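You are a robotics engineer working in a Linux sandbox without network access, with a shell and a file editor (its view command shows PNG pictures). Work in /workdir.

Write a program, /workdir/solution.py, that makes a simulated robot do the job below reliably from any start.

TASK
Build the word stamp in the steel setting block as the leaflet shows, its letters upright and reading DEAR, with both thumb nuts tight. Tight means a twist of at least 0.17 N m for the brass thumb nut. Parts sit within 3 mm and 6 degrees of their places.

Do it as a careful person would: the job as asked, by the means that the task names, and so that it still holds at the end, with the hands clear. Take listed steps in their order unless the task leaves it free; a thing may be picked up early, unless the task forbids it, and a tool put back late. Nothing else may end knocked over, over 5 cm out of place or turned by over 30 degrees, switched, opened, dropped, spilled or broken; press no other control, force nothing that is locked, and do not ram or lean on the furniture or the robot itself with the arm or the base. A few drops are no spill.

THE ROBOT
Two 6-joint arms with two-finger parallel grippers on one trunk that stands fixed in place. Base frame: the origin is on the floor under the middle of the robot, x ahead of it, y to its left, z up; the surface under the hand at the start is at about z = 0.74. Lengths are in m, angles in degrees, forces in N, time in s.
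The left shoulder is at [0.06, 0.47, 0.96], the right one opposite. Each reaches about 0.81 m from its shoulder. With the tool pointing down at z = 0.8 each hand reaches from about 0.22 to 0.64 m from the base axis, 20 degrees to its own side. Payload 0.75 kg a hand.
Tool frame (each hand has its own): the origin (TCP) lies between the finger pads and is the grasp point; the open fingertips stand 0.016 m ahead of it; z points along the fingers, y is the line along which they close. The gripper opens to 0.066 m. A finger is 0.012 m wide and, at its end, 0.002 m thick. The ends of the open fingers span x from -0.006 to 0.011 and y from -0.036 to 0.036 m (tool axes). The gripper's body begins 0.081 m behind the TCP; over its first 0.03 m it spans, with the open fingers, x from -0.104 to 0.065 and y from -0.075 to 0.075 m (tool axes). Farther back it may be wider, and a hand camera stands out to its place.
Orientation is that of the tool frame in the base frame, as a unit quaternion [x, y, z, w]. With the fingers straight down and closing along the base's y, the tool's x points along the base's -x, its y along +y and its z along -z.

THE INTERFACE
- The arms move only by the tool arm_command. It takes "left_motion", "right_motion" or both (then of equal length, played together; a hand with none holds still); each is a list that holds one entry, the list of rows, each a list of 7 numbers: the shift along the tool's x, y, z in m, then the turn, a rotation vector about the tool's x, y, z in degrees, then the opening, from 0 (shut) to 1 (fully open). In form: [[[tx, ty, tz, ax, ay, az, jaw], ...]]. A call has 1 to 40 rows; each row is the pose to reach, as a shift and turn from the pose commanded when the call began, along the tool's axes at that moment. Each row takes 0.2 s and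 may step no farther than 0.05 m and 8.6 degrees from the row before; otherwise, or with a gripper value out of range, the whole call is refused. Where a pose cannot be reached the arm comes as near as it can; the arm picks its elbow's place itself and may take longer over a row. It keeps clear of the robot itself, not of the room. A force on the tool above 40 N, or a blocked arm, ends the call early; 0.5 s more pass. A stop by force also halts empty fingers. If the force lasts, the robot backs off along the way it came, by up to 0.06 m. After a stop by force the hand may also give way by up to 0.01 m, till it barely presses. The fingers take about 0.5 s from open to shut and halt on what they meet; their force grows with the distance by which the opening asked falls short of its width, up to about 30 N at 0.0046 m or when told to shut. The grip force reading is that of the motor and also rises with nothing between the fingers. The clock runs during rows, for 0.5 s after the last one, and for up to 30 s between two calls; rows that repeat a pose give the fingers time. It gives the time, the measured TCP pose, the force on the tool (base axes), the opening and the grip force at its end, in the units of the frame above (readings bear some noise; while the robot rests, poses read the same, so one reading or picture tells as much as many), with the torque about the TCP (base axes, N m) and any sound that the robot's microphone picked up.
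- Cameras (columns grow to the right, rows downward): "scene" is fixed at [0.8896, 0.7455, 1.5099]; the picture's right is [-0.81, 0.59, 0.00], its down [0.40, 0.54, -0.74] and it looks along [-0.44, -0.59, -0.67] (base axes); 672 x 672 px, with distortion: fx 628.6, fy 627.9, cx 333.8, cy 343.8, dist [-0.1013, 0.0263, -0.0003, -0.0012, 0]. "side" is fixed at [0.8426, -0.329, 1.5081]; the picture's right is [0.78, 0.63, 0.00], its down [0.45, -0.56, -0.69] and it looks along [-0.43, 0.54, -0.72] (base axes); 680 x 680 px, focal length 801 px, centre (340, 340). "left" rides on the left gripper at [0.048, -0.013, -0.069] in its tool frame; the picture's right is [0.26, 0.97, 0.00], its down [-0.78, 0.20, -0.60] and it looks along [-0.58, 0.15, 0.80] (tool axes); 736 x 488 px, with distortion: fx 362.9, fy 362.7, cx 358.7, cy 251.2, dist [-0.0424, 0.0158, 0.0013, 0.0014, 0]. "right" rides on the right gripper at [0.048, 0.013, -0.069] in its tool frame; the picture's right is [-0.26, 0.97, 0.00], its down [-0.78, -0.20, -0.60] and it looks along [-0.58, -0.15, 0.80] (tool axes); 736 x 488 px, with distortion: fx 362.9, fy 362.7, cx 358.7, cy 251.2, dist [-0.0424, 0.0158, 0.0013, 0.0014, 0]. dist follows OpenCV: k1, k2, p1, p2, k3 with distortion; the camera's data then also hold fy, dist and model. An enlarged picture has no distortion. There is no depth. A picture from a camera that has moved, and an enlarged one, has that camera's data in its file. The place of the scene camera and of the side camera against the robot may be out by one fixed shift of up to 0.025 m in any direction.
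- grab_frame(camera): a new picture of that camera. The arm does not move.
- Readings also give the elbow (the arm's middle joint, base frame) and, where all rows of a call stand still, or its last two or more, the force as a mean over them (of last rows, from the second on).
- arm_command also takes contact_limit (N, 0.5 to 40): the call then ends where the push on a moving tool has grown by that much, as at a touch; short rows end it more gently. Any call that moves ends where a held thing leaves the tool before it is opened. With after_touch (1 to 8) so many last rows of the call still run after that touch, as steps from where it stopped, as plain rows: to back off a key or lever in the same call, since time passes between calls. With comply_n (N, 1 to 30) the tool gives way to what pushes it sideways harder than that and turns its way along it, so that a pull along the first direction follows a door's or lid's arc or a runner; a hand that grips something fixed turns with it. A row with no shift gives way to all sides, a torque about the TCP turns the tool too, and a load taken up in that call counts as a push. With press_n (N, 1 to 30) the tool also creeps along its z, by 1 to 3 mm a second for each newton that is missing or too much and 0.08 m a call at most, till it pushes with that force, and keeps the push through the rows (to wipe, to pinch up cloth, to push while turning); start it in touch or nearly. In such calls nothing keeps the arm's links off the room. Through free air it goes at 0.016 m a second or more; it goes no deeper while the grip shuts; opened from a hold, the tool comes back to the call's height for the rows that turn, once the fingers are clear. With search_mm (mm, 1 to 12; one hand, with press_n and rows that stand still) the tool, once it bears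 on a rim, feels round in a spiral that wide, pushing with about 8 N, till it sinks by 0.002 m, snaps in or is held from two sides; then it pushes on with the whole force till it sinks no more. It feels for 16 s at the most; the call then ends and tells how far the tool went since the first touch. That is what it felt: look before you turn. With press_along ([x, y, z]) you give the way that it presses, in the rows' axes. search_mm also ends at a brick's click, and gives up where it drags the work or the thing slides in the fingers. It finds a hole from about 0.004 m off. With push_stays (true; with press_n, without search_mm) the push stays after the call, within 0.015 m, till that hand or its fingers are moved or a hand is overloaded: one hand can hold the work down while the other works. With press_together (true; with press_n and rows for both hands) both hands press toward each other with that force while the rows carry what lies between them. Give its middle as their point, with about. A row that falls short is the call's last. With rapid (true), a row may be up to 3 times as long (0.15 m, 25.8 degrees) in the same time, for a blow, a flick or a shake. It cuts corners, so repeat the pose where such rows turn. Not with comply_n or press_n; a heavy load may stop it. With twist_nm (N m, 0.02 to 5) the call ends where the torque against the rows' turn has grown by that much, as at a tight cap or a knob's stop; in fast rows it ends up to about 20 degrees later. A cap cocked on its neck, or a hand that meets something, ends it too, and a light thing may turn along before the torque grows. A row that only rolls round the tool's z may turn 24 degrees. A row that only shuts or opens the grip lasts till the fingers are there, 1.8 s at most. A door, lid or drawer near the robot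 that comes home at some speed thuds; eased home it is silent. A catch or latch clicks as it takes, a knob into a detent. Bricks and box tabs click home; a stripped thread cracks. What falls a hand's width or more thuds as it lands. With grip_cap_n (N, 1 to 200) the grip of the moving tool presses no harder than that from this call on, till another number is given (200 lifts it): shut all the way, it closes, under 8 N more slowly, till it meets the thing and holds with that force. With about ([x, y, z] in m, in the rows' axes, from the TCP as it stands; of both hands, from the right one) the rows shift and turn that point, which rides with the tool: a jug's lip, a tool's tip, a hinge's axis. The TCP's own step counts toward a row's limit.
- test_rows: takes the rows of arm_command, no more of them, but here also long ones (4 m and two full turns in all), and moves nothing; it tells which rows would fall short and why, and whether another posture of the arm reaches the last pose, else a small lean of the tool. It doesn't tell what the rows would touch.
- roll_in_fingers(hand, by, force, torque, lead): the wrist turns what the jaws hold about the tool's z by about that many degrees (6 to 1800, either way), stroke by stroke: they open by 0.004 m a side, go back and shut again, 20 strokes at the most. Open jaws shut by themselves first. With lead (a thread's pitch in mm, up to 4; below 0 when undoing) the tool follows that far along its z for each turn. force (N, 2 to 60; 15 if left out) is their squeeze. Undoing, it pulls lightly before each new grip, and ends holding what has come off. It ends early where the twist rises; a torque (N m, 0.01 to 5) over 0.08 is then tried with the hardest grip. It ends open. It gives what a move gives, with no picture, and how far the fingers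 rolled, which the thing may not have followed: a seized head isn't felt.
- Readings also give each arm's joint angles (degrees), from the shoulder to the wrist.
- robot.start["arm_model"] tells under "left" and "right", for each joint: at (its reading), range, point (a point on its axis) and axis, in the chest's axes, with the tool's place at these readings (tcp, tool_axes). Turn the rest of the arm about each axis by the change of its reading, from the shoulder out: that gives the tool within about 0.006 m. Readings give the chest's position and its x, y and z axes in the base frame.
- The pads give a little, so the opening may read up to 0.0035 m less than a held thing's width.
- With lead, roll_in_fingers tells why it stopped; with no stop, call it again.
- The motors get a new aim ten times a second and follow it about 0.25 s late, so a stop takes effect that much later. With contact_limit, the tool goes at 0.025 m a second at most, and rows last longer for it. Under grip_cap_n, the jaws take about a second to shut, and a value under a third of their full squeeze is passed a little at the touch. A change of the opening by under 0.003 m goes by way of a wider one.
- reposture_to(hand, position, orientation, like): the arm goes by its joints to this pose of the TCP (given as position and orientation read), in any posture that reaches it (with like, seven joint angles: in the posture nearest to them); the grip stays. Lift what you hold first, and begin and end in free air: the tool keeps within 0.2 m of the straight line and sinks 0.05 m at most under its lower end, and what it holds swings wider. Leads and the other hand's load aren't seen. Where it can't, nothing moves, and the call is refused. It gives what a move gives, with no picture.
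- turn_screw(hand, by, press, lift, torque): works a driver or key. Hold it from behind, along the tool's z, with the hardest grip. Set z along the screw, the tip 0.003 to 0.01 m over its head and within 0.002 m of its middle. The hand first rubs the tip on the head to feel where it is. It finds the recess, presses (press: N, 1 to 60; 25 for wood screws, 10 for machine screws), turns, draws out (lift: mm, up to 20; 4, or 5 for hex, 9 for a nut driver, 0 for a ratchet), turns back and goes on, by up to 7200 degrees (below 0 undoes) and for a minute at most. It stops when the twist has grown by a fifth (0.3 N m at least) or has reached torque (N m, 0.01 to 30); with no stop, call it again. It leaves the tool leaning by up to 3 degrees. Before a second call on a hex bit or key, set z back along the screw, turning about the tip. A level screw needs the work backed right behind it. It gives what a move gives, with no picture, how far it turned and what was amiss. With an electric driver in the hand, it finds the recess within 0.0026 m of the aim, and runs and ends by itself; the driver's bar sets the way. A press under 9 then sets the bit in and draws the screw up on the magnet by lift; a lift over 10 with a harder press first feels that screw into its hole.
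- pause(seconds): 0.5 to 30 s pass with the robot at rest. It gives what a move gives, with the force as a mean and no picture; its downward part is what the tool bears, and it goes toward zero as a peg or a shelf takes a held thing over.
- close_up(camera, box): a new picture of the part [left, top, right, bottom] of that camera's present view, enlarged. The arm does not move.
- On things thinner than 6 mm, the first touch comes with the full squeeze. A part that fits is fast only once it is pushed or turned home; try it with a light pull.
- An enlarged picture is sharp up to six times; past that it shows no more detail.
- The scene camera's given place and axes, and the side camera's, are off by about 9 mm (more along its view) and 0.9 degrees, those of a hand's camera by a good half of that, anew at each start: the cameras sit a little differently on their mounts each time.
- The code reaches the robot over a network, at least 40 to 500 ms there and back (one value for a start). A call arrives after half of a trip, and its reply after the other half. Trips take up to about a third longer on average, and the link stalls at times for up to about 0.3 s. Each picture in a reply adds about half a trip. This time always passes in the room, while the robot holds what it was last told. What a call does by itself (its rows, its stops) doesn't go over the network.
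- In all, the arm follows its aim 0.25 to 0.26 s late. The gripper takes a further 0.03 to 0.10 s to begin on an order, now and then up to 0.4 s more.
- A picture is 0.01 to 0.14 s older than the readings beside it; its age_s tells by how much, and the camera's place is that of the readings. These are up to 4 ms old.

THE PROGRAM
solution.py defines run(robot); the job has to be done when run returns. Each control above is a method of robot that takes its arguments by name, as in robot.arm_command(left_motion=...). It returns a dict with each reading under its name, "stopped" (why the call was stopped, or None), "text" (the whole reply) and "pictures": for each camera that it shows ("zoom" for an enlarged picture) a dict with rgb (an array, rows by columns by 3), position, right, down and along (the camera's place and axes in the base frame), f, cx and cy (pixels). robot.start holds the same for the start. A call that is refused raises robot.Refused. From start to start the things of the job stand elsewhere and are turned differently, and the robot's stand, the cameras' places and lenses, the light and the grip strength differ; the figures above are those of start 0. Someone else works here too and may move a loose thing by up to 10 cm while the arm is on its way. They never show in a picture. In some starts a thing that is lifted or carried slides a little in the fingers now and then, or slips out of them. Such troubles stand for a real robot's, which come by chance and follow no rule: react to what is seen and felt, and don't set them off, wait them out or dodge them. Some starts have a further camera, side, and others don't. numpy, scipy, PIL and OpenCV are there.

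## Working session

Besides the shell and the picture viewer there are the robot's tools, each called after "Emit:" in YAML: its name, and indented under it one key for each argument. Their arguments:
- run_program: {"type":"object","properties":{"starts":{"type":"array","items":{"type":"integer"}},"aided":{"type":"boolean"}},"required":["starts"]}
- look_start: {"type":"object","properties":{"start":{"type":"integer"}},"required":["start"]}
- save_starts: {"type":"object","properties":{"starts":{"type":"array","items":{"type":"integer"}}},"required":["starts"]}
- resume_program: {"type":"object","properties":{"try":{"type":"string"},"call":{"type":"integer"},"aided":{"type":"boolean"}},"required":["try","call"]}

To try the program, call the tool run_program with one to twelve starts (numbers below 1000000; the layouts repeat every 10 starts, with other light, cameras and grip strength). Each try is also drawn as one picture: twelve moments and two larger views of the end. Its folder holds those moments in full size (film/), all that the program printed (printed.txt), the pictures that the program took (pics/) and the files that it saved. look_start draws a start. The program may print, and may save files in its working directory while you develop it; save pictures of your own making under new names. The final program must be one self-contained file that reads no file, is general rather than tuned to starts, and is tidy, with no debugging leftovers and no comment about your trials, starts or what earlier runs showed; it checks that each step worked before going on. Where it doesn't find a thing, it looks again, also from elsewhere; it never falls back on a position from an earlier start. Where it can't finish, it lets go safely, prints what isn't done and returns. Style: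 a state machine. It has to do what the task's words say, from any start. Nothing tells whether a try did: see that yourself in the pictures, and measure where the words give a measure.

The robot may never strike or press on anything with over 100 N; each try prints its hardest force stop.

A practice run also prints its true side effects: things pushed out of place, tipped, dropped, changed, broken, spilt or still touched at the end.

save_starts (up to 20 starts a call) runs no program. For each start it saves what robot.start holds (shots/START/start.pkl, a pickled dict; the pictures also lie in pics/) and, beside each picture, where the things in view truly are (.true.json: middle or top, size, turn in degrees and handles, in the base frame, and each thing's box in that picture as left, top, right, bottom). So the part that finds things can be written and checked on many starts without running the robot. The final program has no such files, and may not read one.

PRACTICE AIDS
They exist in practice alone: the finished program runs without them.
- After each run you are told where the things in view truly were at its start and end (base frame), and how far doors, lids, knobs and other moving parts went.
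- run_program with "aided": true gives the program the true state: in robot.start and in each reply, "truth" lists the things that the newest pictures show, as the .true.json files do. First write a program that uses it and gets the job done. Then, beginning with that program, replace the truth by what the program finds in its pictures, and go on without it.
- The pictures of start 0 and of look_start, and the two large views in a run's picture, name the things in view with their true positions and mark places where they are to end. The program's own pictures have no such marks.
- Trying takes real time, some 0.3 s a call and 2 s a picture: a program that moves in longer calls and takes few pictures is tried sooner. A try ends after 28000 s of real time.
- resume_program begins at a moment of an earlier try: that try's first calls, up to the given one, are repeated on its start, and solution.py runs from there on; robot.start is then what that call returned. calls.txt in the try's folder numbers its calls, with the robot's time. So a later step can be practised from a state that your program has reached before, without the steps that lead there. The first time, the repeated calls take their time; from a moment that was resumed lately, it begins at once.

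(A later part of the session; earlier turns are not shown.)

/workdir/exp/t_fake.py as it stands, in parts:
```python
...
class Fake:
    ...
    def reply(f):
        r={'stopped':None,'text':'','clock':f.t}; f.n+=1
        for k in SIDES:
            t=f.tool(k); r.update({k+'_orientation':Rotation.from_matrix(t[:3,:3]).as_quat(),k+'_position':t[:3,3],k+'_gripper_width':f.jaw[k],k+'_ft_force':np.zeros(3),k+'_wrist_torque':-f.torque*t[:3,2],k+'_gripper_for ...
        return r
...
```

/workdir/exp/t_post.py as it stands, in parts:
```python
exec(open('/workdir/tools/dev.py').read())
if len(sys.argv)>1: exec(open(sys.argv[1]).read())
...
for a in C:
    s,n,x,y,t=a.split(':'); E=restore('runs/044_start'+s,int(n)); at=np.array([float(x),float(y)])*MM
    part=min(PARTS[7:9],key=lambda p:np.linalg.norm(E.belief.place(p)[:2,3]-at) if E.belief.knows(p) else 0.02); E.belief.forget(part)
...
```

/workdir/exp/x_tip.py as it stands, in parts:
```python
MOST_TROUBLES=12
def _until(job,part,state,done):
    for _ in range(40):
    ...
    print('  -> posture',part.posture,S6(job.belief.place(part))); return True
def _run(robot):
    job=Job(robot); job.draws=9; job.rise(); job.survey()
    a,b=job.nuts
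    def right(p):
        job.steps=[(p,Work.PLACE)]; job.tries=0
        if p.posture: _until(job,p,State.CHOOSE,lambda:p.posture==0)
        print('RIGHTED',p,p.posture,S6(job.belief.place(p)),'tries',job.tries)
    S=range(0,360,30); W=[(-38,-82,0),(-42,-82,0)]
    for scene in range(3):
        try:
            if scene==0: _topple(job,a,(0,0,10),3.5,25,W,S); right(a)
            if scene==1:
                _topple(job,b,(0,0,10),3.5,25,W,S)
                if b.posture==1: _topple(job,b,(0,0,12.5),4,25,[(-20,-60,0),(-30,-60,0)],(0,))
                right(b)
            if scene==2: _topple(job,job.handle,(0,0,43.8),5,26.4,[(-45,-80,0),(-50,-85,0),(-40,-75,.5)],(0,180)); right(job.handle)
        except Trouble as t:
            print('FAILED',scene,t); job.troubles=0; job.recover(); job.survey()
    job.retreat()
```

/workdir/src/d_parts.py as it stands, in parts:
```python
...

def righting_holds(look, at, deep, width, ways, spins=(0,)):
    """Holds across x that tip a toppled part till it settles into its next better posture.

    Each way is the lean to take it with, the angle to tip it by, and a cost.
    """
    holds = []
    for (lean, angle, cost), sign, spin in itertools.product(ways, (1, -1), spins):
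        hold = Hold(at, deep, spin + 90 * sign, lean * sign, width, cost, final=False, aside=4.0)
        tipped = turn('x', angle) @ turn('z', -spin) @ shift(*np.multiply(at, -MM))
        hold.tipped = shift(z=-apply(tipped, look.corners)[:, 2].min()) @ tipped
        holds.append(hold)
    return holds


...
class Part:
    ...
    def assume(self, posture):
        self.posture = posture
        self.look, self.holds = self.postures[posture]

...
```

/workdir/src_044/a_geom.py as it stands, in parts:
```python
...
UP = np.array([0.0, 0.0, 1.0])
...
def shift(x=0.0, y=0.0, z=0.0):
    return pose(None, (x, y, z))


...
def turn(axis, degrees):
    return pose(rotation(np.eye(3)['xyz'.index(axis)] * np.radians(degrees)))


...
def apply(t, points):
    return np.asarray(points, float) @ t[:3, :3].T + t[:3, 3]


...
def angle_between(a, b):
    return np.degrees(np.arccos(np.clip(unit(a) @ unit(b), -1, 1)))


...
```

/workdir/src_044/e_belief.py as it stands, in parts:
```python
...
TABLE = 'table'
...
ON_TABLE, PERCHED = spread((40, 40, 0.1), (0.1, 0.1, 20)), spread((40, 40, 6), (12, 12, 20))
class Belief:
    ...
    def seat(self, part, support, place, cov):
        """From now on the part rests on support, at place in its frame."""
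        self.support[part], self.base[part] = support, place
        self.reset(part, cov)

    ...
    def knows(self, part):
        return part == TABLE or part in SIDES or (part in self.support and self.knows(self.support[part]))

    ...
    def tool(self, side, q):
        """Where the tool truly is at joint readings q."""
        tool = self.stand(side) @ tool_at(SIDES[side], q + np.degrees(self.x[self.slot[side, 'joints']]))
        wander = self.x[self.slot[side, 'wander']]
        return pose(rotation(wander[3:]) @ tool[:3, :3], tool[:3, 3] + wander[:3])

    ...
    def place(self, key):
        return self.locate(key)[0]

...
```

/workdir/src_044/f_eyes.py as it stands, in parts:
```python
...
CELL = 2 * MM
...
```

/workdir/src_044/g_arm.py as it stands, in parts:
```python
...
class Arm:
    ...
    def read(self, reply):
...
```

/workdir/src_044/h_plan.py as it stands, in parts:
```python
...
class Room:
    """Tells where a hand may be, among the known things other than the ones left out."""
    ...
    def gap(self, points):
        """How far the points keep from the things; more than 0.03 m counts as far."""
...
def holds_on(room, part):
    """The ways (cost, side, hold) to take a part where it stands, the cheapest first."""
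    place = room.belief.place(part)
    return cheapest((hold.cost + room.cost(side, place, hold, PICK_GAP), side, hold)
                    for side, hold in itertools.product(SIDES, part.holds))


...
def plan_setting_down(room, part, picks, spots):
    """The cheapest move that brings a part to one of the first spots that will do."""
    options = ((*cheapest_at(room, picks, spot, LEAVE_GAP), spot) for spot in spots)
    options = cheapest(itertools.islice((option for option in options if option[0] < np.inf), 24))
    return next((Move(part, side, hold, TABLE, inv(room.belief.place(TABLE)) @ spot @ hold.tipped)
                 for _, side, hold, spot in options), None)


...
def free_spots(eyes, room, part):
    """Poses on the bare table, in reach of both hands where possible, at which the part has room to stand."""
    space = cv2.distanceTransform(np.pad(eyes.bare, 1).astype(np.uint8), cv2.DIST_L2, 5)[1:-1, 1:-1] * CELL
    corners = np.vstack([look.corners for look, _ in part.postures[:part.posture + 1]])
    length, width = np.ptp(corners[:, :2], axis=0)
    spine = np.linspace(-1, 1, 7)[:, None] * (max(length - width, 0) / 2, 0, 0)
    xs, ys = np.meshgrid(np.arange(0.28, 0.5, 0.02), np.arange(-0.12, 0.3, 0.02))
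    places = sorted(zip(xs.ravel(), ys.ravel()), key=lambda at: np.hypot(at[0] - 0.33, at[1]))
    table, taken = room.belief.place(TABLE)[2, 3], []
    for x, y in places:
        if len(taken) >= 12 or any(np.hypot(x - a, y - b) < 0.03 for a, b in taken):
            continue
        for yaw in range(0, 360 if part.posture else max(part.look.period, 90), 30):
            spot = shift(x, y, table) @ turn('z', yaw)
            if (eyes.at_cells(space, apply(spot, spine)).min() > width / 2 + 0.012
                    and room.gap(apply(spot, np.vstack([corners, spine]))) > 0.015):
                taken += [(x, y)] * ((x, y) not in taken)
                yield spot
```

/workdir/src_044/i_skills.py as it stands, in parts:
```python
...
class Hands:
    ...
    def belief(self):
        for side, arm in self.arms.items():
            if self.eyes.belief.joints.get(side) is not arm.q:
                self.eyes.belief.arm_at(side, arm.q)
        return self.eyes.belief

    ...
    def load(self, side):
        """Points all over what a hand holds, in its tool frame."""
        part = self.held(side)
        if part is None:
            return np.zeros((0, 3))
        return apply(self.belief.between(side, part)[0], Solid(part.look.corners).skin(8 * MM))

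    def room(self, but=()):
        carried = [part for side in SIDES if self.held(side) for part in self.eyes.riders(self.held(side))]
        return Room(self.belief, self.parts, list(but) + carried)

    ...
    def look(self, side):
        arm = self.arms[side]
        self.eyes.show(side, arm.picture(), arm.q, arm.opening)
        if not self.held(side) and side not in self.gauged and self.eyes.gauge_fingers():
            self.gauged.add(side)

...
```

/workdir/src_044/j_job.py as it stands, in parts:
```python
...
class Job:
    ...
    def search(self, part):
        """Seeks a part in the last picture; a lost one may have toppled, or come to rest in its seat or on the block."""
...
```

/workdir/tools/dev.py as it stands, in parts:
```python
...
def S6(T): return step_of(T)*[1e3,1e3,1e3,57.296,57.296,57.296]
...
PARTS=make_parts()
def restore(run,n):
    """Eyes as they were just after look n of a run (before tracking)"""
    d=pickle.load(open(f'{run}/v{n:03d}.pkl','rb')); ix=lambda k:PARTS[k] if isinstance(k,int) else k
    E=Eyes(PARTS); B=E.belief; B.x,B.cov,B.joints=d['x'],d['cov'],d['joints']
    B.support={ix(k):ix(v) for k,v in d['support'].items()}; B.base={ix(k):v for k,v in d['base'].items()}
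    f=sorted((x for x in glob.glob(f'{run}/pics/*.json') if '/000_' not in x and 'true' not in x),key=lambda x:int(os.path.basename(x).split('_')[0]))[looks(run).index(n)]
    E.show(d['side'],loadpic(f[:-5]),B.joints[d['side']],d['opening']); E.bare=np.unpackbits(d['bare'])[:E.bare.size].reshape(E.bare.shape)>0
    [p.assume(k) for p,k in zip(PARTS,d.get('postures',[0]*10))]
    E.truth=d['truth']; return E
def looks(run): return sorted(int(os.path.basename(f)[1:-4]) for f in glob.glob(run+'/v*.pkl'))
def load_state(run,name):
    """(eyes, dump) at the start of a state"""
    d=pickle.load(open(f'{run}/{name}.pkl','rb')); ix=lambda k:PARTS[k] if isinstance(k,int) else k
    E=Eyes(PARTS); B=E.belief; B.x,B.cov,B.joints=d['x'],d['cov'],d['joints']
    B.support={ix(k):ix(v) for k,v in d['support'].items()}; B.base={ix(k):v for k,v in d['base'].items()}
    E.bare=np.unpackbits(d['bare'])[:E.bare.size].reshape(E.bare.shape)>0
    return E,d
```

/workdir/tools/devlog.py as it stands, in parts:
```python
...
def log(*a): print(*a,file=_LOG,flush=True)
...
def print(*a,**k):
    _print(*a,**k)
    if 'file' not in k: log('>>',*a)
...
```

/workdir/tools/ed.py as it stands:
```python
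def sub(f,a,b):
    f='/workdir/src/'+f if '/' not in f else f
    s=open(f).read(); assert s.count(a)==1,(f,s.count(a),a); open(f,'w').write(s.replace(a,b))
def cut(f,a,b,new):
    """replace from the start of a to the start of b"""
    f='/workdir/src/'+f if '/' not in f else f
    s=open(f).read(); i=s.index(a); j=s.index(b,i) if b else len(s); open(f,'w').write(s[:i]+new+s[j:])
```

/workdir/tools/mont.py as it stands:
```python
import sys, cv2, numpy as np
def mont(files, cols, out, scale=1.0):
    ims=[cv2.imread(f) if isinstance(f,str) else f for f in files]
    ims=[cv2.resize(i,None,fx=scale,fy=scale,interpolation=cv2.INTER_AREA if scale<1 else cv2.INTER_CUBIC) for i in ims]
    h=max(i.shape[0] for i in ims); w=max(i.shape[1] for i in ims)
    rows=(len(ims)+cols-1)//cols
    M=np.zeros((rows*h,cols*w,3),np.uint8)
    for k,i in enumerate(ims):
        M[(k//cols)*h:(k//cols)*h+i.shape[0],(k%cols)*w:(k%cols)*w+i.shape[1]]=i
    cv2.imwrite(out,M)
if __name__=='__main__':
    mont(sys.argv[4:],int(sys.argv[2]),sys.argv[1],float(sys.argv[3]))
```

```bash
cd /workdir; python - <<'E'
exec(open('tools/ed.py').read())
sub('tools/dev.py',"""    E.bare=np.unpackbits(d['bare'])[:E.bare.size].reshape(E.bare.shape)>0
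    return E,d""","""    E.bare=np.unpackbits(d['bare'])[:E.bare.size].reshape(E.bare.shape)>0
    [p.assume(k) for p,k in zip(PARTS,d.get('postures',[0]*10))]
    return E,d""")
E
cat > exp/t_hs.py <<'E'
exec(open('/workdir/tools/dev.py').read())
for a in sys.argv[1:]:
    E,d=load_state(*('runs/044_start'+a).split(':')); h=PARTS[2]; room=Room(E.belief,PARTS,[h])
    picks=holds_on(room,h); spots=list(free_spots(E,room,h))
    print(a,S6(E.belief.place(h)),'picks',len(picks),'righting',sum(p[2].cost<9 for p in picks),'spots',len(spots),sorted({(round(s[0,3],2),round(s[1,3],2)) for s in spots}))
    for c,s,ho in picks[:4]: print('    ',round(c,2),s,ho.cost,angle_between(ho.tool[:3,2],-UP).round(),S6(ho.tipped))
    m=plan_setting_down(room,h,picks,spots); print('   move',m and (m.side,m.hold.cost,S6(m.place)))
    im=np.dstack([E.bare*120]*3).astype(np.uint8)
    for p in PARTS:
        if E.belief.knows(p):
            pts=apply(E.belief.place(p),p.look.corners)[:,:2]; px=np.rint((pts-E.cells[0,0,:2])/CELL).astype(np.int32); cv2.polylines(im,[cv2.convexHull(px)],True,(0,255,255) if p is not h else (0,0,255))
    cv2.imwrite('/tmp/b_%s.png'%a.replace(':','_'),cv2.resize(im.transpose(1,0,2)[::-1,::-1],None,fx=1.6,fy=1.6))
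E
python exp/t_hs.py 122:s222_CHOOSE 147:s152_CHOOSE 147:s178_CHOOSE 148:s206_CHOOSE; python tools/mont.py /tmp/c.png 2 1 /tmp/b_1*CHOOSE.png
```

```text
122:s222_CHOOSE [ 427.44 -132.56  739.15    0.04    0.01   29.11] picks 57 righting 24 spots 0 []
     0.22 right 0.1 10.0 [ 0.   12.66 28.79 88.    0.    0.  ]
     0.22 right 0.1 10.0 [ 0.   12.66 28.79 88.    0.    0.  ]
     0.6 right 0.1 20.0 [ 0.   12.66 28.79 88.    0.    0.  ]
     0.6 right 0.1 20.0 [ 0.   12.66 28.79 88.    0.    0.  ]
   move None
147:s152_CHOOSE [285.76 201.18 738.89   0.1   -0.04 -90.25] picks 43 righting 6 spots 1 [(np.float64(0.32), np.float64(-0.1))]
     1.12 left 0.1 10.0 [ 0.   12.66 28.79 88.    0.    0.  ]
     1.18 left 0.1 10.0 [ 0.   12.66 28.79 88.    0.    0.  ]
     1.52 left 0.5 10.0 [ 0.   10.34 28.35 80.    0.    0.  ]
     1.58 left 0.5 10.0 [ 0.   10.34 28.35 80.    0.    0.  ]
   move ('left', 10.0, array([ 320., -100.,    0.,   -0.,   -0.,  -90.]))
147:s178_CHOOSE [ 320.11 -102.08  739.14    0.14   -0.1   -90.65] picks 72 righting 15 spots 0 []
     0.22 right 0.1 10.0 [ 0.   12.66 28.79 88.    0.    0.  ]
     0.22 right 0.1 10.0 [ 0.   12.66 28.79 88.    0.    0.  ]
     0.59 right 0.1 20.0 [ 0.   12.66 28.79 88.    0.    0.  ]
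     0.62 right 0.5 10.0 [ 0.   10.34 28.35 80.    0.    0.  ]
   move None
148:s206_CHOOSE [471.42  36.06 739.16   0.02   0.05  57.86] picks 33 righting 18 spots 0 []
     0.22 left 0.1 10.0 [ 0.   12.66 28.79 88.    0.    0.  ]
     0.22 left 0.1 10.0 [ 0.   12.66 28.79 88.    0.    0.  ]
     0.6 left 0.1 20.0 [ 0.   12.66 28.79 88.    0.    0.  ]
     0.6 left 0.1 20.0 [ 0.   12.66 28.79 88.    0.    0.  ]
   move None
```

View /tmp/c.png

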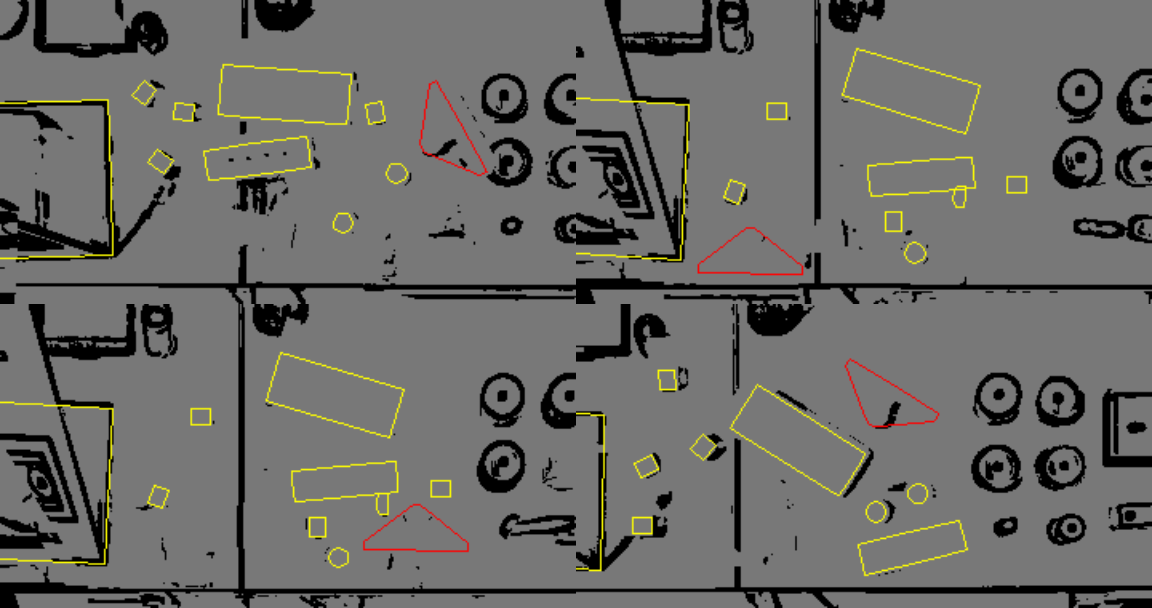

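```bash
cd /workdir; cat > exp/t_hs2.py <<'E'
exec(open('/workdir/tools/dev.py').read())
import re
for run in sorted(glob.glob('runs/043_start*')):
    L=open(run+'/log.txt').read(); m=re.search(r'== PICK handle at (\d+)',L)
    if not m: continue
    E,d=load_state(run,'s%03d_PICK'%int(m.group(1))); h=PARTS[2]; room=Room(E.belief,PARTS,[h])
    n0=len(list(free_spots(E,room,h))); h.assume(1); out=[]
    spots=list(free_spots(E,room,h))
    for at in ((.36,.0,20),(.40,.1,100),(.42,-.08,200),(.33,.12,300)):
        E.belief.seat(h,TABLE,shift(*at[:2])@turn('z',at[2]),ON_TABLE)
        if room.gap(apply(E.belief.place(h),h.look.corners))<.002: continue
        m=plan_setting_down(room,h,holds_on(room,h),spots); out.append(m and m.hold.cost)
    print(run,'upright spots',n0,'toppled',len(spots),out,flush=True)
E
python exp/t_hs2.py
```

```text
runs/043_start146 upright spots 35 toppled 33 [1.0, 1.0]
runs/043_start147 upright spots 5 toppled 0 [None]
runs/043_start149 upright spots 30 toppled 44 [1.0, 1.0]
runs/043_start150 upright spots 28 toppled 31 [1.0, 1.0, 1.0]
runs/043_start151 upright spots 5 toppled 0 [None, None, None]
runs/043_start152 upright spots 5 toppled 5 [1.0, 1.0]
runs/043_start153 upright spots 7 toppled 2 [1.0]
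runs/043_start154 upright spots 28 toppled 43 [1.0, 1.0, 1.0, 1.0]
runs/043_start155 upright spots 13 toppled 7 [1.0, 1.0]
runs/043_start156 upright spots 26 toppled 47 [1.0, 1.0]
runs/043_start157 upright spots 6 toppled 0 [None]
```

```bash
cd /workdir; python - <<'E'
exec(open('tools/ed.py').read())
sub('src/h_plan.py',"""    corners = np.vstack([look.corners for look, _ in part.postures[:part.posture + 1]])
    length, width = np.ptp(corners[:, :2], axis=0)
""","""    corners = [look.corners for look, _ in part.postures[:part.posture + 1]]
    length, width = np.ptp(corners[0][:, :2], axis=0)
""")
sub('src/h_plan.py',"np.vstack([corners, spine]))) > 0.015","np.vstack([*corners, spine]))) > 0.015")
E
python exp/t_hs2.py; python exp/t_hs.py 122:s222_CHOOSE 147:s152_CHOOSE 147:s178_CHOOSE 148:s206_CHOOSE | grep -v "^     "; grep -n "handle" runs/044_start150/log.txt | sed -n 1,30p | cut -c1-160
```

```text
runs/043_start146 upright spots 35 toppled 58 [1.0, 1.0]
runs/043_start147 upright spots 5 toppled 2 [1.0]
runs/043_start149 upright spots 30 toppled 59 [1.0, 1.0]
runs/043_start150 upright spots 28 toppled 43 [1.0, 1.0, 1.0]
runs/043_start151 upright spots 5 toppled 10 [1.0, 1.0, 1.0]
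runs/043_start152 upright spots 5 toppled 7 [1.0, 1.0]
runs/043_start153 upright spots 7 toppled 10 [1.0]
runs/043_start154 upright spots 28 toppled 52 [1.0, 1.0, 1.0, 1.0]
runs/043_start155 upright spots 13 toppled 26 [1.0, 1.0]
runs/043_start156 upright spots 26 toppled 51 [1.0, 1.0]
runs/043_start157 upright spots 6 toppled 8 [1.0]
122:s222_CHOOSE [ 427.44 -132.56  739.15    0.04    0.01   29.11] picks 57 righting 24 spots 1 [(np.float64(0.48), np.float64(-0.12))]
   move ('right', 1.0, array([ 483.59, -113.79,   27.02,   68.31,  -18.3 ,  -26.14]))
147:s152_CHOOSE [285.76 201.18 738.89   0.1   -0.04 -90.25] picks 43 righting 6 spots 3 [(np.float64(0.28), np.float64(-0.1)), (np.float64(0.32), np.float64(-0.1))]
   move ('left', 10.0, array([ 280., -100.,    0.,    0.,    0.,   90.]))
147:s178_CHOOSE [ 320.11 -102.08  739.14    0.14   -0.1   -90.65] picks 72 righting 15 spots 0 []
   move None
148:s206_CHOOSE [471.42  36.06 739.16   0.02   0.05  57.86] picks 33 righting 18 spots 6 [(np.float64(0.32), np.float64(0.26)), (np.float64(0.46), np.float64(-0.02))]
   move ('left', 1.0, array([460.  , -27.17,  27.02,   0.  , 103.24, 147.45]))
13:     find handle False
22:     find handle True 0.94,0.93 table [497.2  -54.93  -0.     0.    -0.01  16.84]
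253:>> TOPPLE handle 12 handle right hold [-0.   -4.01 54.8  90.   40.  ] -> table [ 400.    -37.69   13.52   -0.   -109.58  142.8 ]
260:     sight handle NO 0.50,0.41/0.21 moved [-0.34  1.51  0.12 -0.07 -0.03 -2.32]
261:     find handle False
262:!! TROUBLE the handle is not where it was
263:>> FAILED 2 the handle is not where it was
264:== RECOVER handle at 102 cpu 133
269:== SURVEY handle at 106 cpu 133
272:     find handle True 0.88,0.86 table [494.   -63.27   0.     0.01  -0.    16.26]
275:     find handle True 0.92,0.86 table [493.96 -63.29   0.     0.04  -0.01  16.4 ]
276:     examined handle True 0
277:== RETREAT handle at 110 cpu 162
```

```bash
cd /workdir; python - <<'E'
import json,glob
for s in (122,147,148,150,153,156): 
    d=json.load(open(glob.glob(f'runs/044_start{s}/pics/000_left.json')[0])); print(s,d['f'],d['cx'])
for s in (122,):
    for f in glob.glob(f'runs/*_start{s}/pics/000_left.json'): d=json.load(open(f)); print(f,d['f'],d['cx'])
E
sed -n 1,40p tools/build.py; cat tools/brief.py | head -30; ls runs/043_start146 | grep -v "^v\|^s[0-9]"; cat runs/043_start146/printed.txt
```

```text
122 362.9 358.7
147 362.9 358.7
148 362.9 358.7
150 362.9 358.7
153 362.9 358.7
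156 362.9 358.7
runs/044_start122/pics/000_left.json 362.9 358.7
runs/041_start122/pics/000_left.json 362.9 358.7
"""build.py [last_letter] [extra files...] : concatenates src parts (up to last_letter) and extras into solution.py"""
import sys,glob,os
last=sys.argv[1] if len(sys.argv)>1 else 'z'
text=''.join(open(f).read() for f in sorted(glob.glob('/workdir/src/[a-z]_*.py')) if os.path.basename(f)[0]<=last)
for f in sys.argv[2:]: text+='\n\n'+open(f).read()
compile(text,'solution.py','exec'); open('/workdir/solution.py','w').write(text); print(len(text.splitlines()),'lines')
"""brief.py run [from] [to]: condensed log"""
import sys,re
L=open(sys.argv[1]+'/log.txt').read().split('\n'); a=int(sys.argv[2]) if len(sys.argv)>2 else 0; b=int(sys.argv[3]) if len(sys.argv)>3 else 10**9
n=0; last=''; out=[]
def sq(s): return re.sub(r'\s+',' ',s).replace('[ ','[').replace(' ]',']').strip()
for l in L:
    m=re.match(r'\s+#(\d+) t(\d+) (\w) (\w+) xyz (\[.*?\]) F (\[.*?\]) w (\S+) g (\S+) ?(.*)',l)
    if m: n=int(m[1])
    if not a<=n<=b: continue
    if m:
        F=[float(v) for v in m[6][1:-1].split()]
        out.append('#%s%s F%.0f w%s %s'%(m[1],m[3],F[2],m[7],m[9][:70]))
    elif l.strip().startswith('off '):
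        v=[float(x) for x in re.findall(r'-?\d+\.\d*',l)]
        t=' (%.1f %.1f %.1f|%.1f)'%(v[0],v[1],v[2],v[5])
        if out and not out[-1].endswith(t): out[-1]+=t
    elif 'trim' in l: out[-1]+=' T'
    elif 'centred' in l: out[-1]+=' C'+sq(l)[7:]
    else: out.append('\n'+sq(l)+'\n' if l.startswith('==') or '!!' in l else '\n'+sq(l))
print(re.sub(r'\n\s*;?\s*\n','\n','; '.join(out)).replace('; \n','\n'))
calls.txt
film
film.png
log.txt
pics
printed.txt
solution.py
The frame is put in place.
The letter D is put in place.
The letter E is put in place.
The letter A is put in place.
The letter R is put in place.
The handle is put in place.
The first nut is put in place.
The first nut is run down.
The second nut is put in place.
The second nut is made snug.
The first nut is tightened.
The second nut is tightened.
```

```bash
cd /workdir; python - <<'E'
import json,glob
K={}
for s in (122,147,148,150,153,156,152,146): 
    for f in glob.glob(f'runs/04*_start{s}/pics/000_scene.json'): d=json.load(open(f)); print(f,d['position']); K[s]=d['position']
t=open('exp/x_tip.py').read().replace('def _run(robot):','def _harness(robot):').replace("MOST_TROUBLES=12\n","")
t=t.replace("for scene in range(3):","for scene in (2,1):").replace("[(-45,-80,0),(-50,-85,0),(-40,-75,.5)]","[(-30,-75,0),(-45,-80,0),(-50,-85,0),(-40,-75,0),(-20,-65,0)]")
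t+='''_job=_run
def _run(robot):
    at=np.array(robot.start['pictures']['scene']['position'])
    (_harness if any(np.abs(at-k).max()<2e-4 for k in %r) else _job)(robot)
'''%[K[s] for s in (122,148,156)]
open('exp/x_both.py','w').write(t)
E
python tools/build.py z tools/devlog.py exp/x_both.py; time python exp/t_fake.py 4 2>&1 | tail -4
```

```text
runs/044_start122/pics/000_scene.json [0.8019, 0.9422, 1.3252]
runs/041_start122/pics/000_scene.json [0.8019, 0.9422, 1.3252]
runs/044_start147/pics/000_scene.json [0.8195, 0.6493, 1.6017]
runs/043_start147/pics/000_scene.json [0.8195, 0.6493, 1.6017]
runs/044_start148/pics/000_scene.json [0.9525, -0.2206, 1.3683]
runs/043_start148/pics/000_scene.json [0.9525, -0.2206, 1.3683]
runs/044_start150/pics/000_scene.json [1.1105, -0.6358, 1.5481]
runs/043_start150/pics/000_scene.json [1.1105, -0.6358, 1.5481]
runs/043_start153/pics/000_scene.json [1.0285, 1.0764, 1.6521]
runs/044_start153/pics/000_scene.json [1.0285, 1.0764, 1.6521]
runs/044_start156/pics/000_scene.json [-0.2424, -0.4461, 1.7712]
runs/043_start156/pics/000_scene.json [-0.2424, -0.4461, 1.7712]
runs/043_start152/pics/000_scene.json [1.0767, -0.3433, 1.7972]
runs/043_start146/pics/000_scene.json [-0.0813, -0.3767, 1.4028]
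2476 lines
   screw second nut left lean 1 t702
   screw first nut left lean 1 t819
   screw second nut left lean 1 t874
layout 4 calls 418 sim 915 cpu 35 stretch 587 drawn [-29.34  26.03   0.  ]
real	0m36.017s
user	0m35.917s
sys	0m0.280s
```

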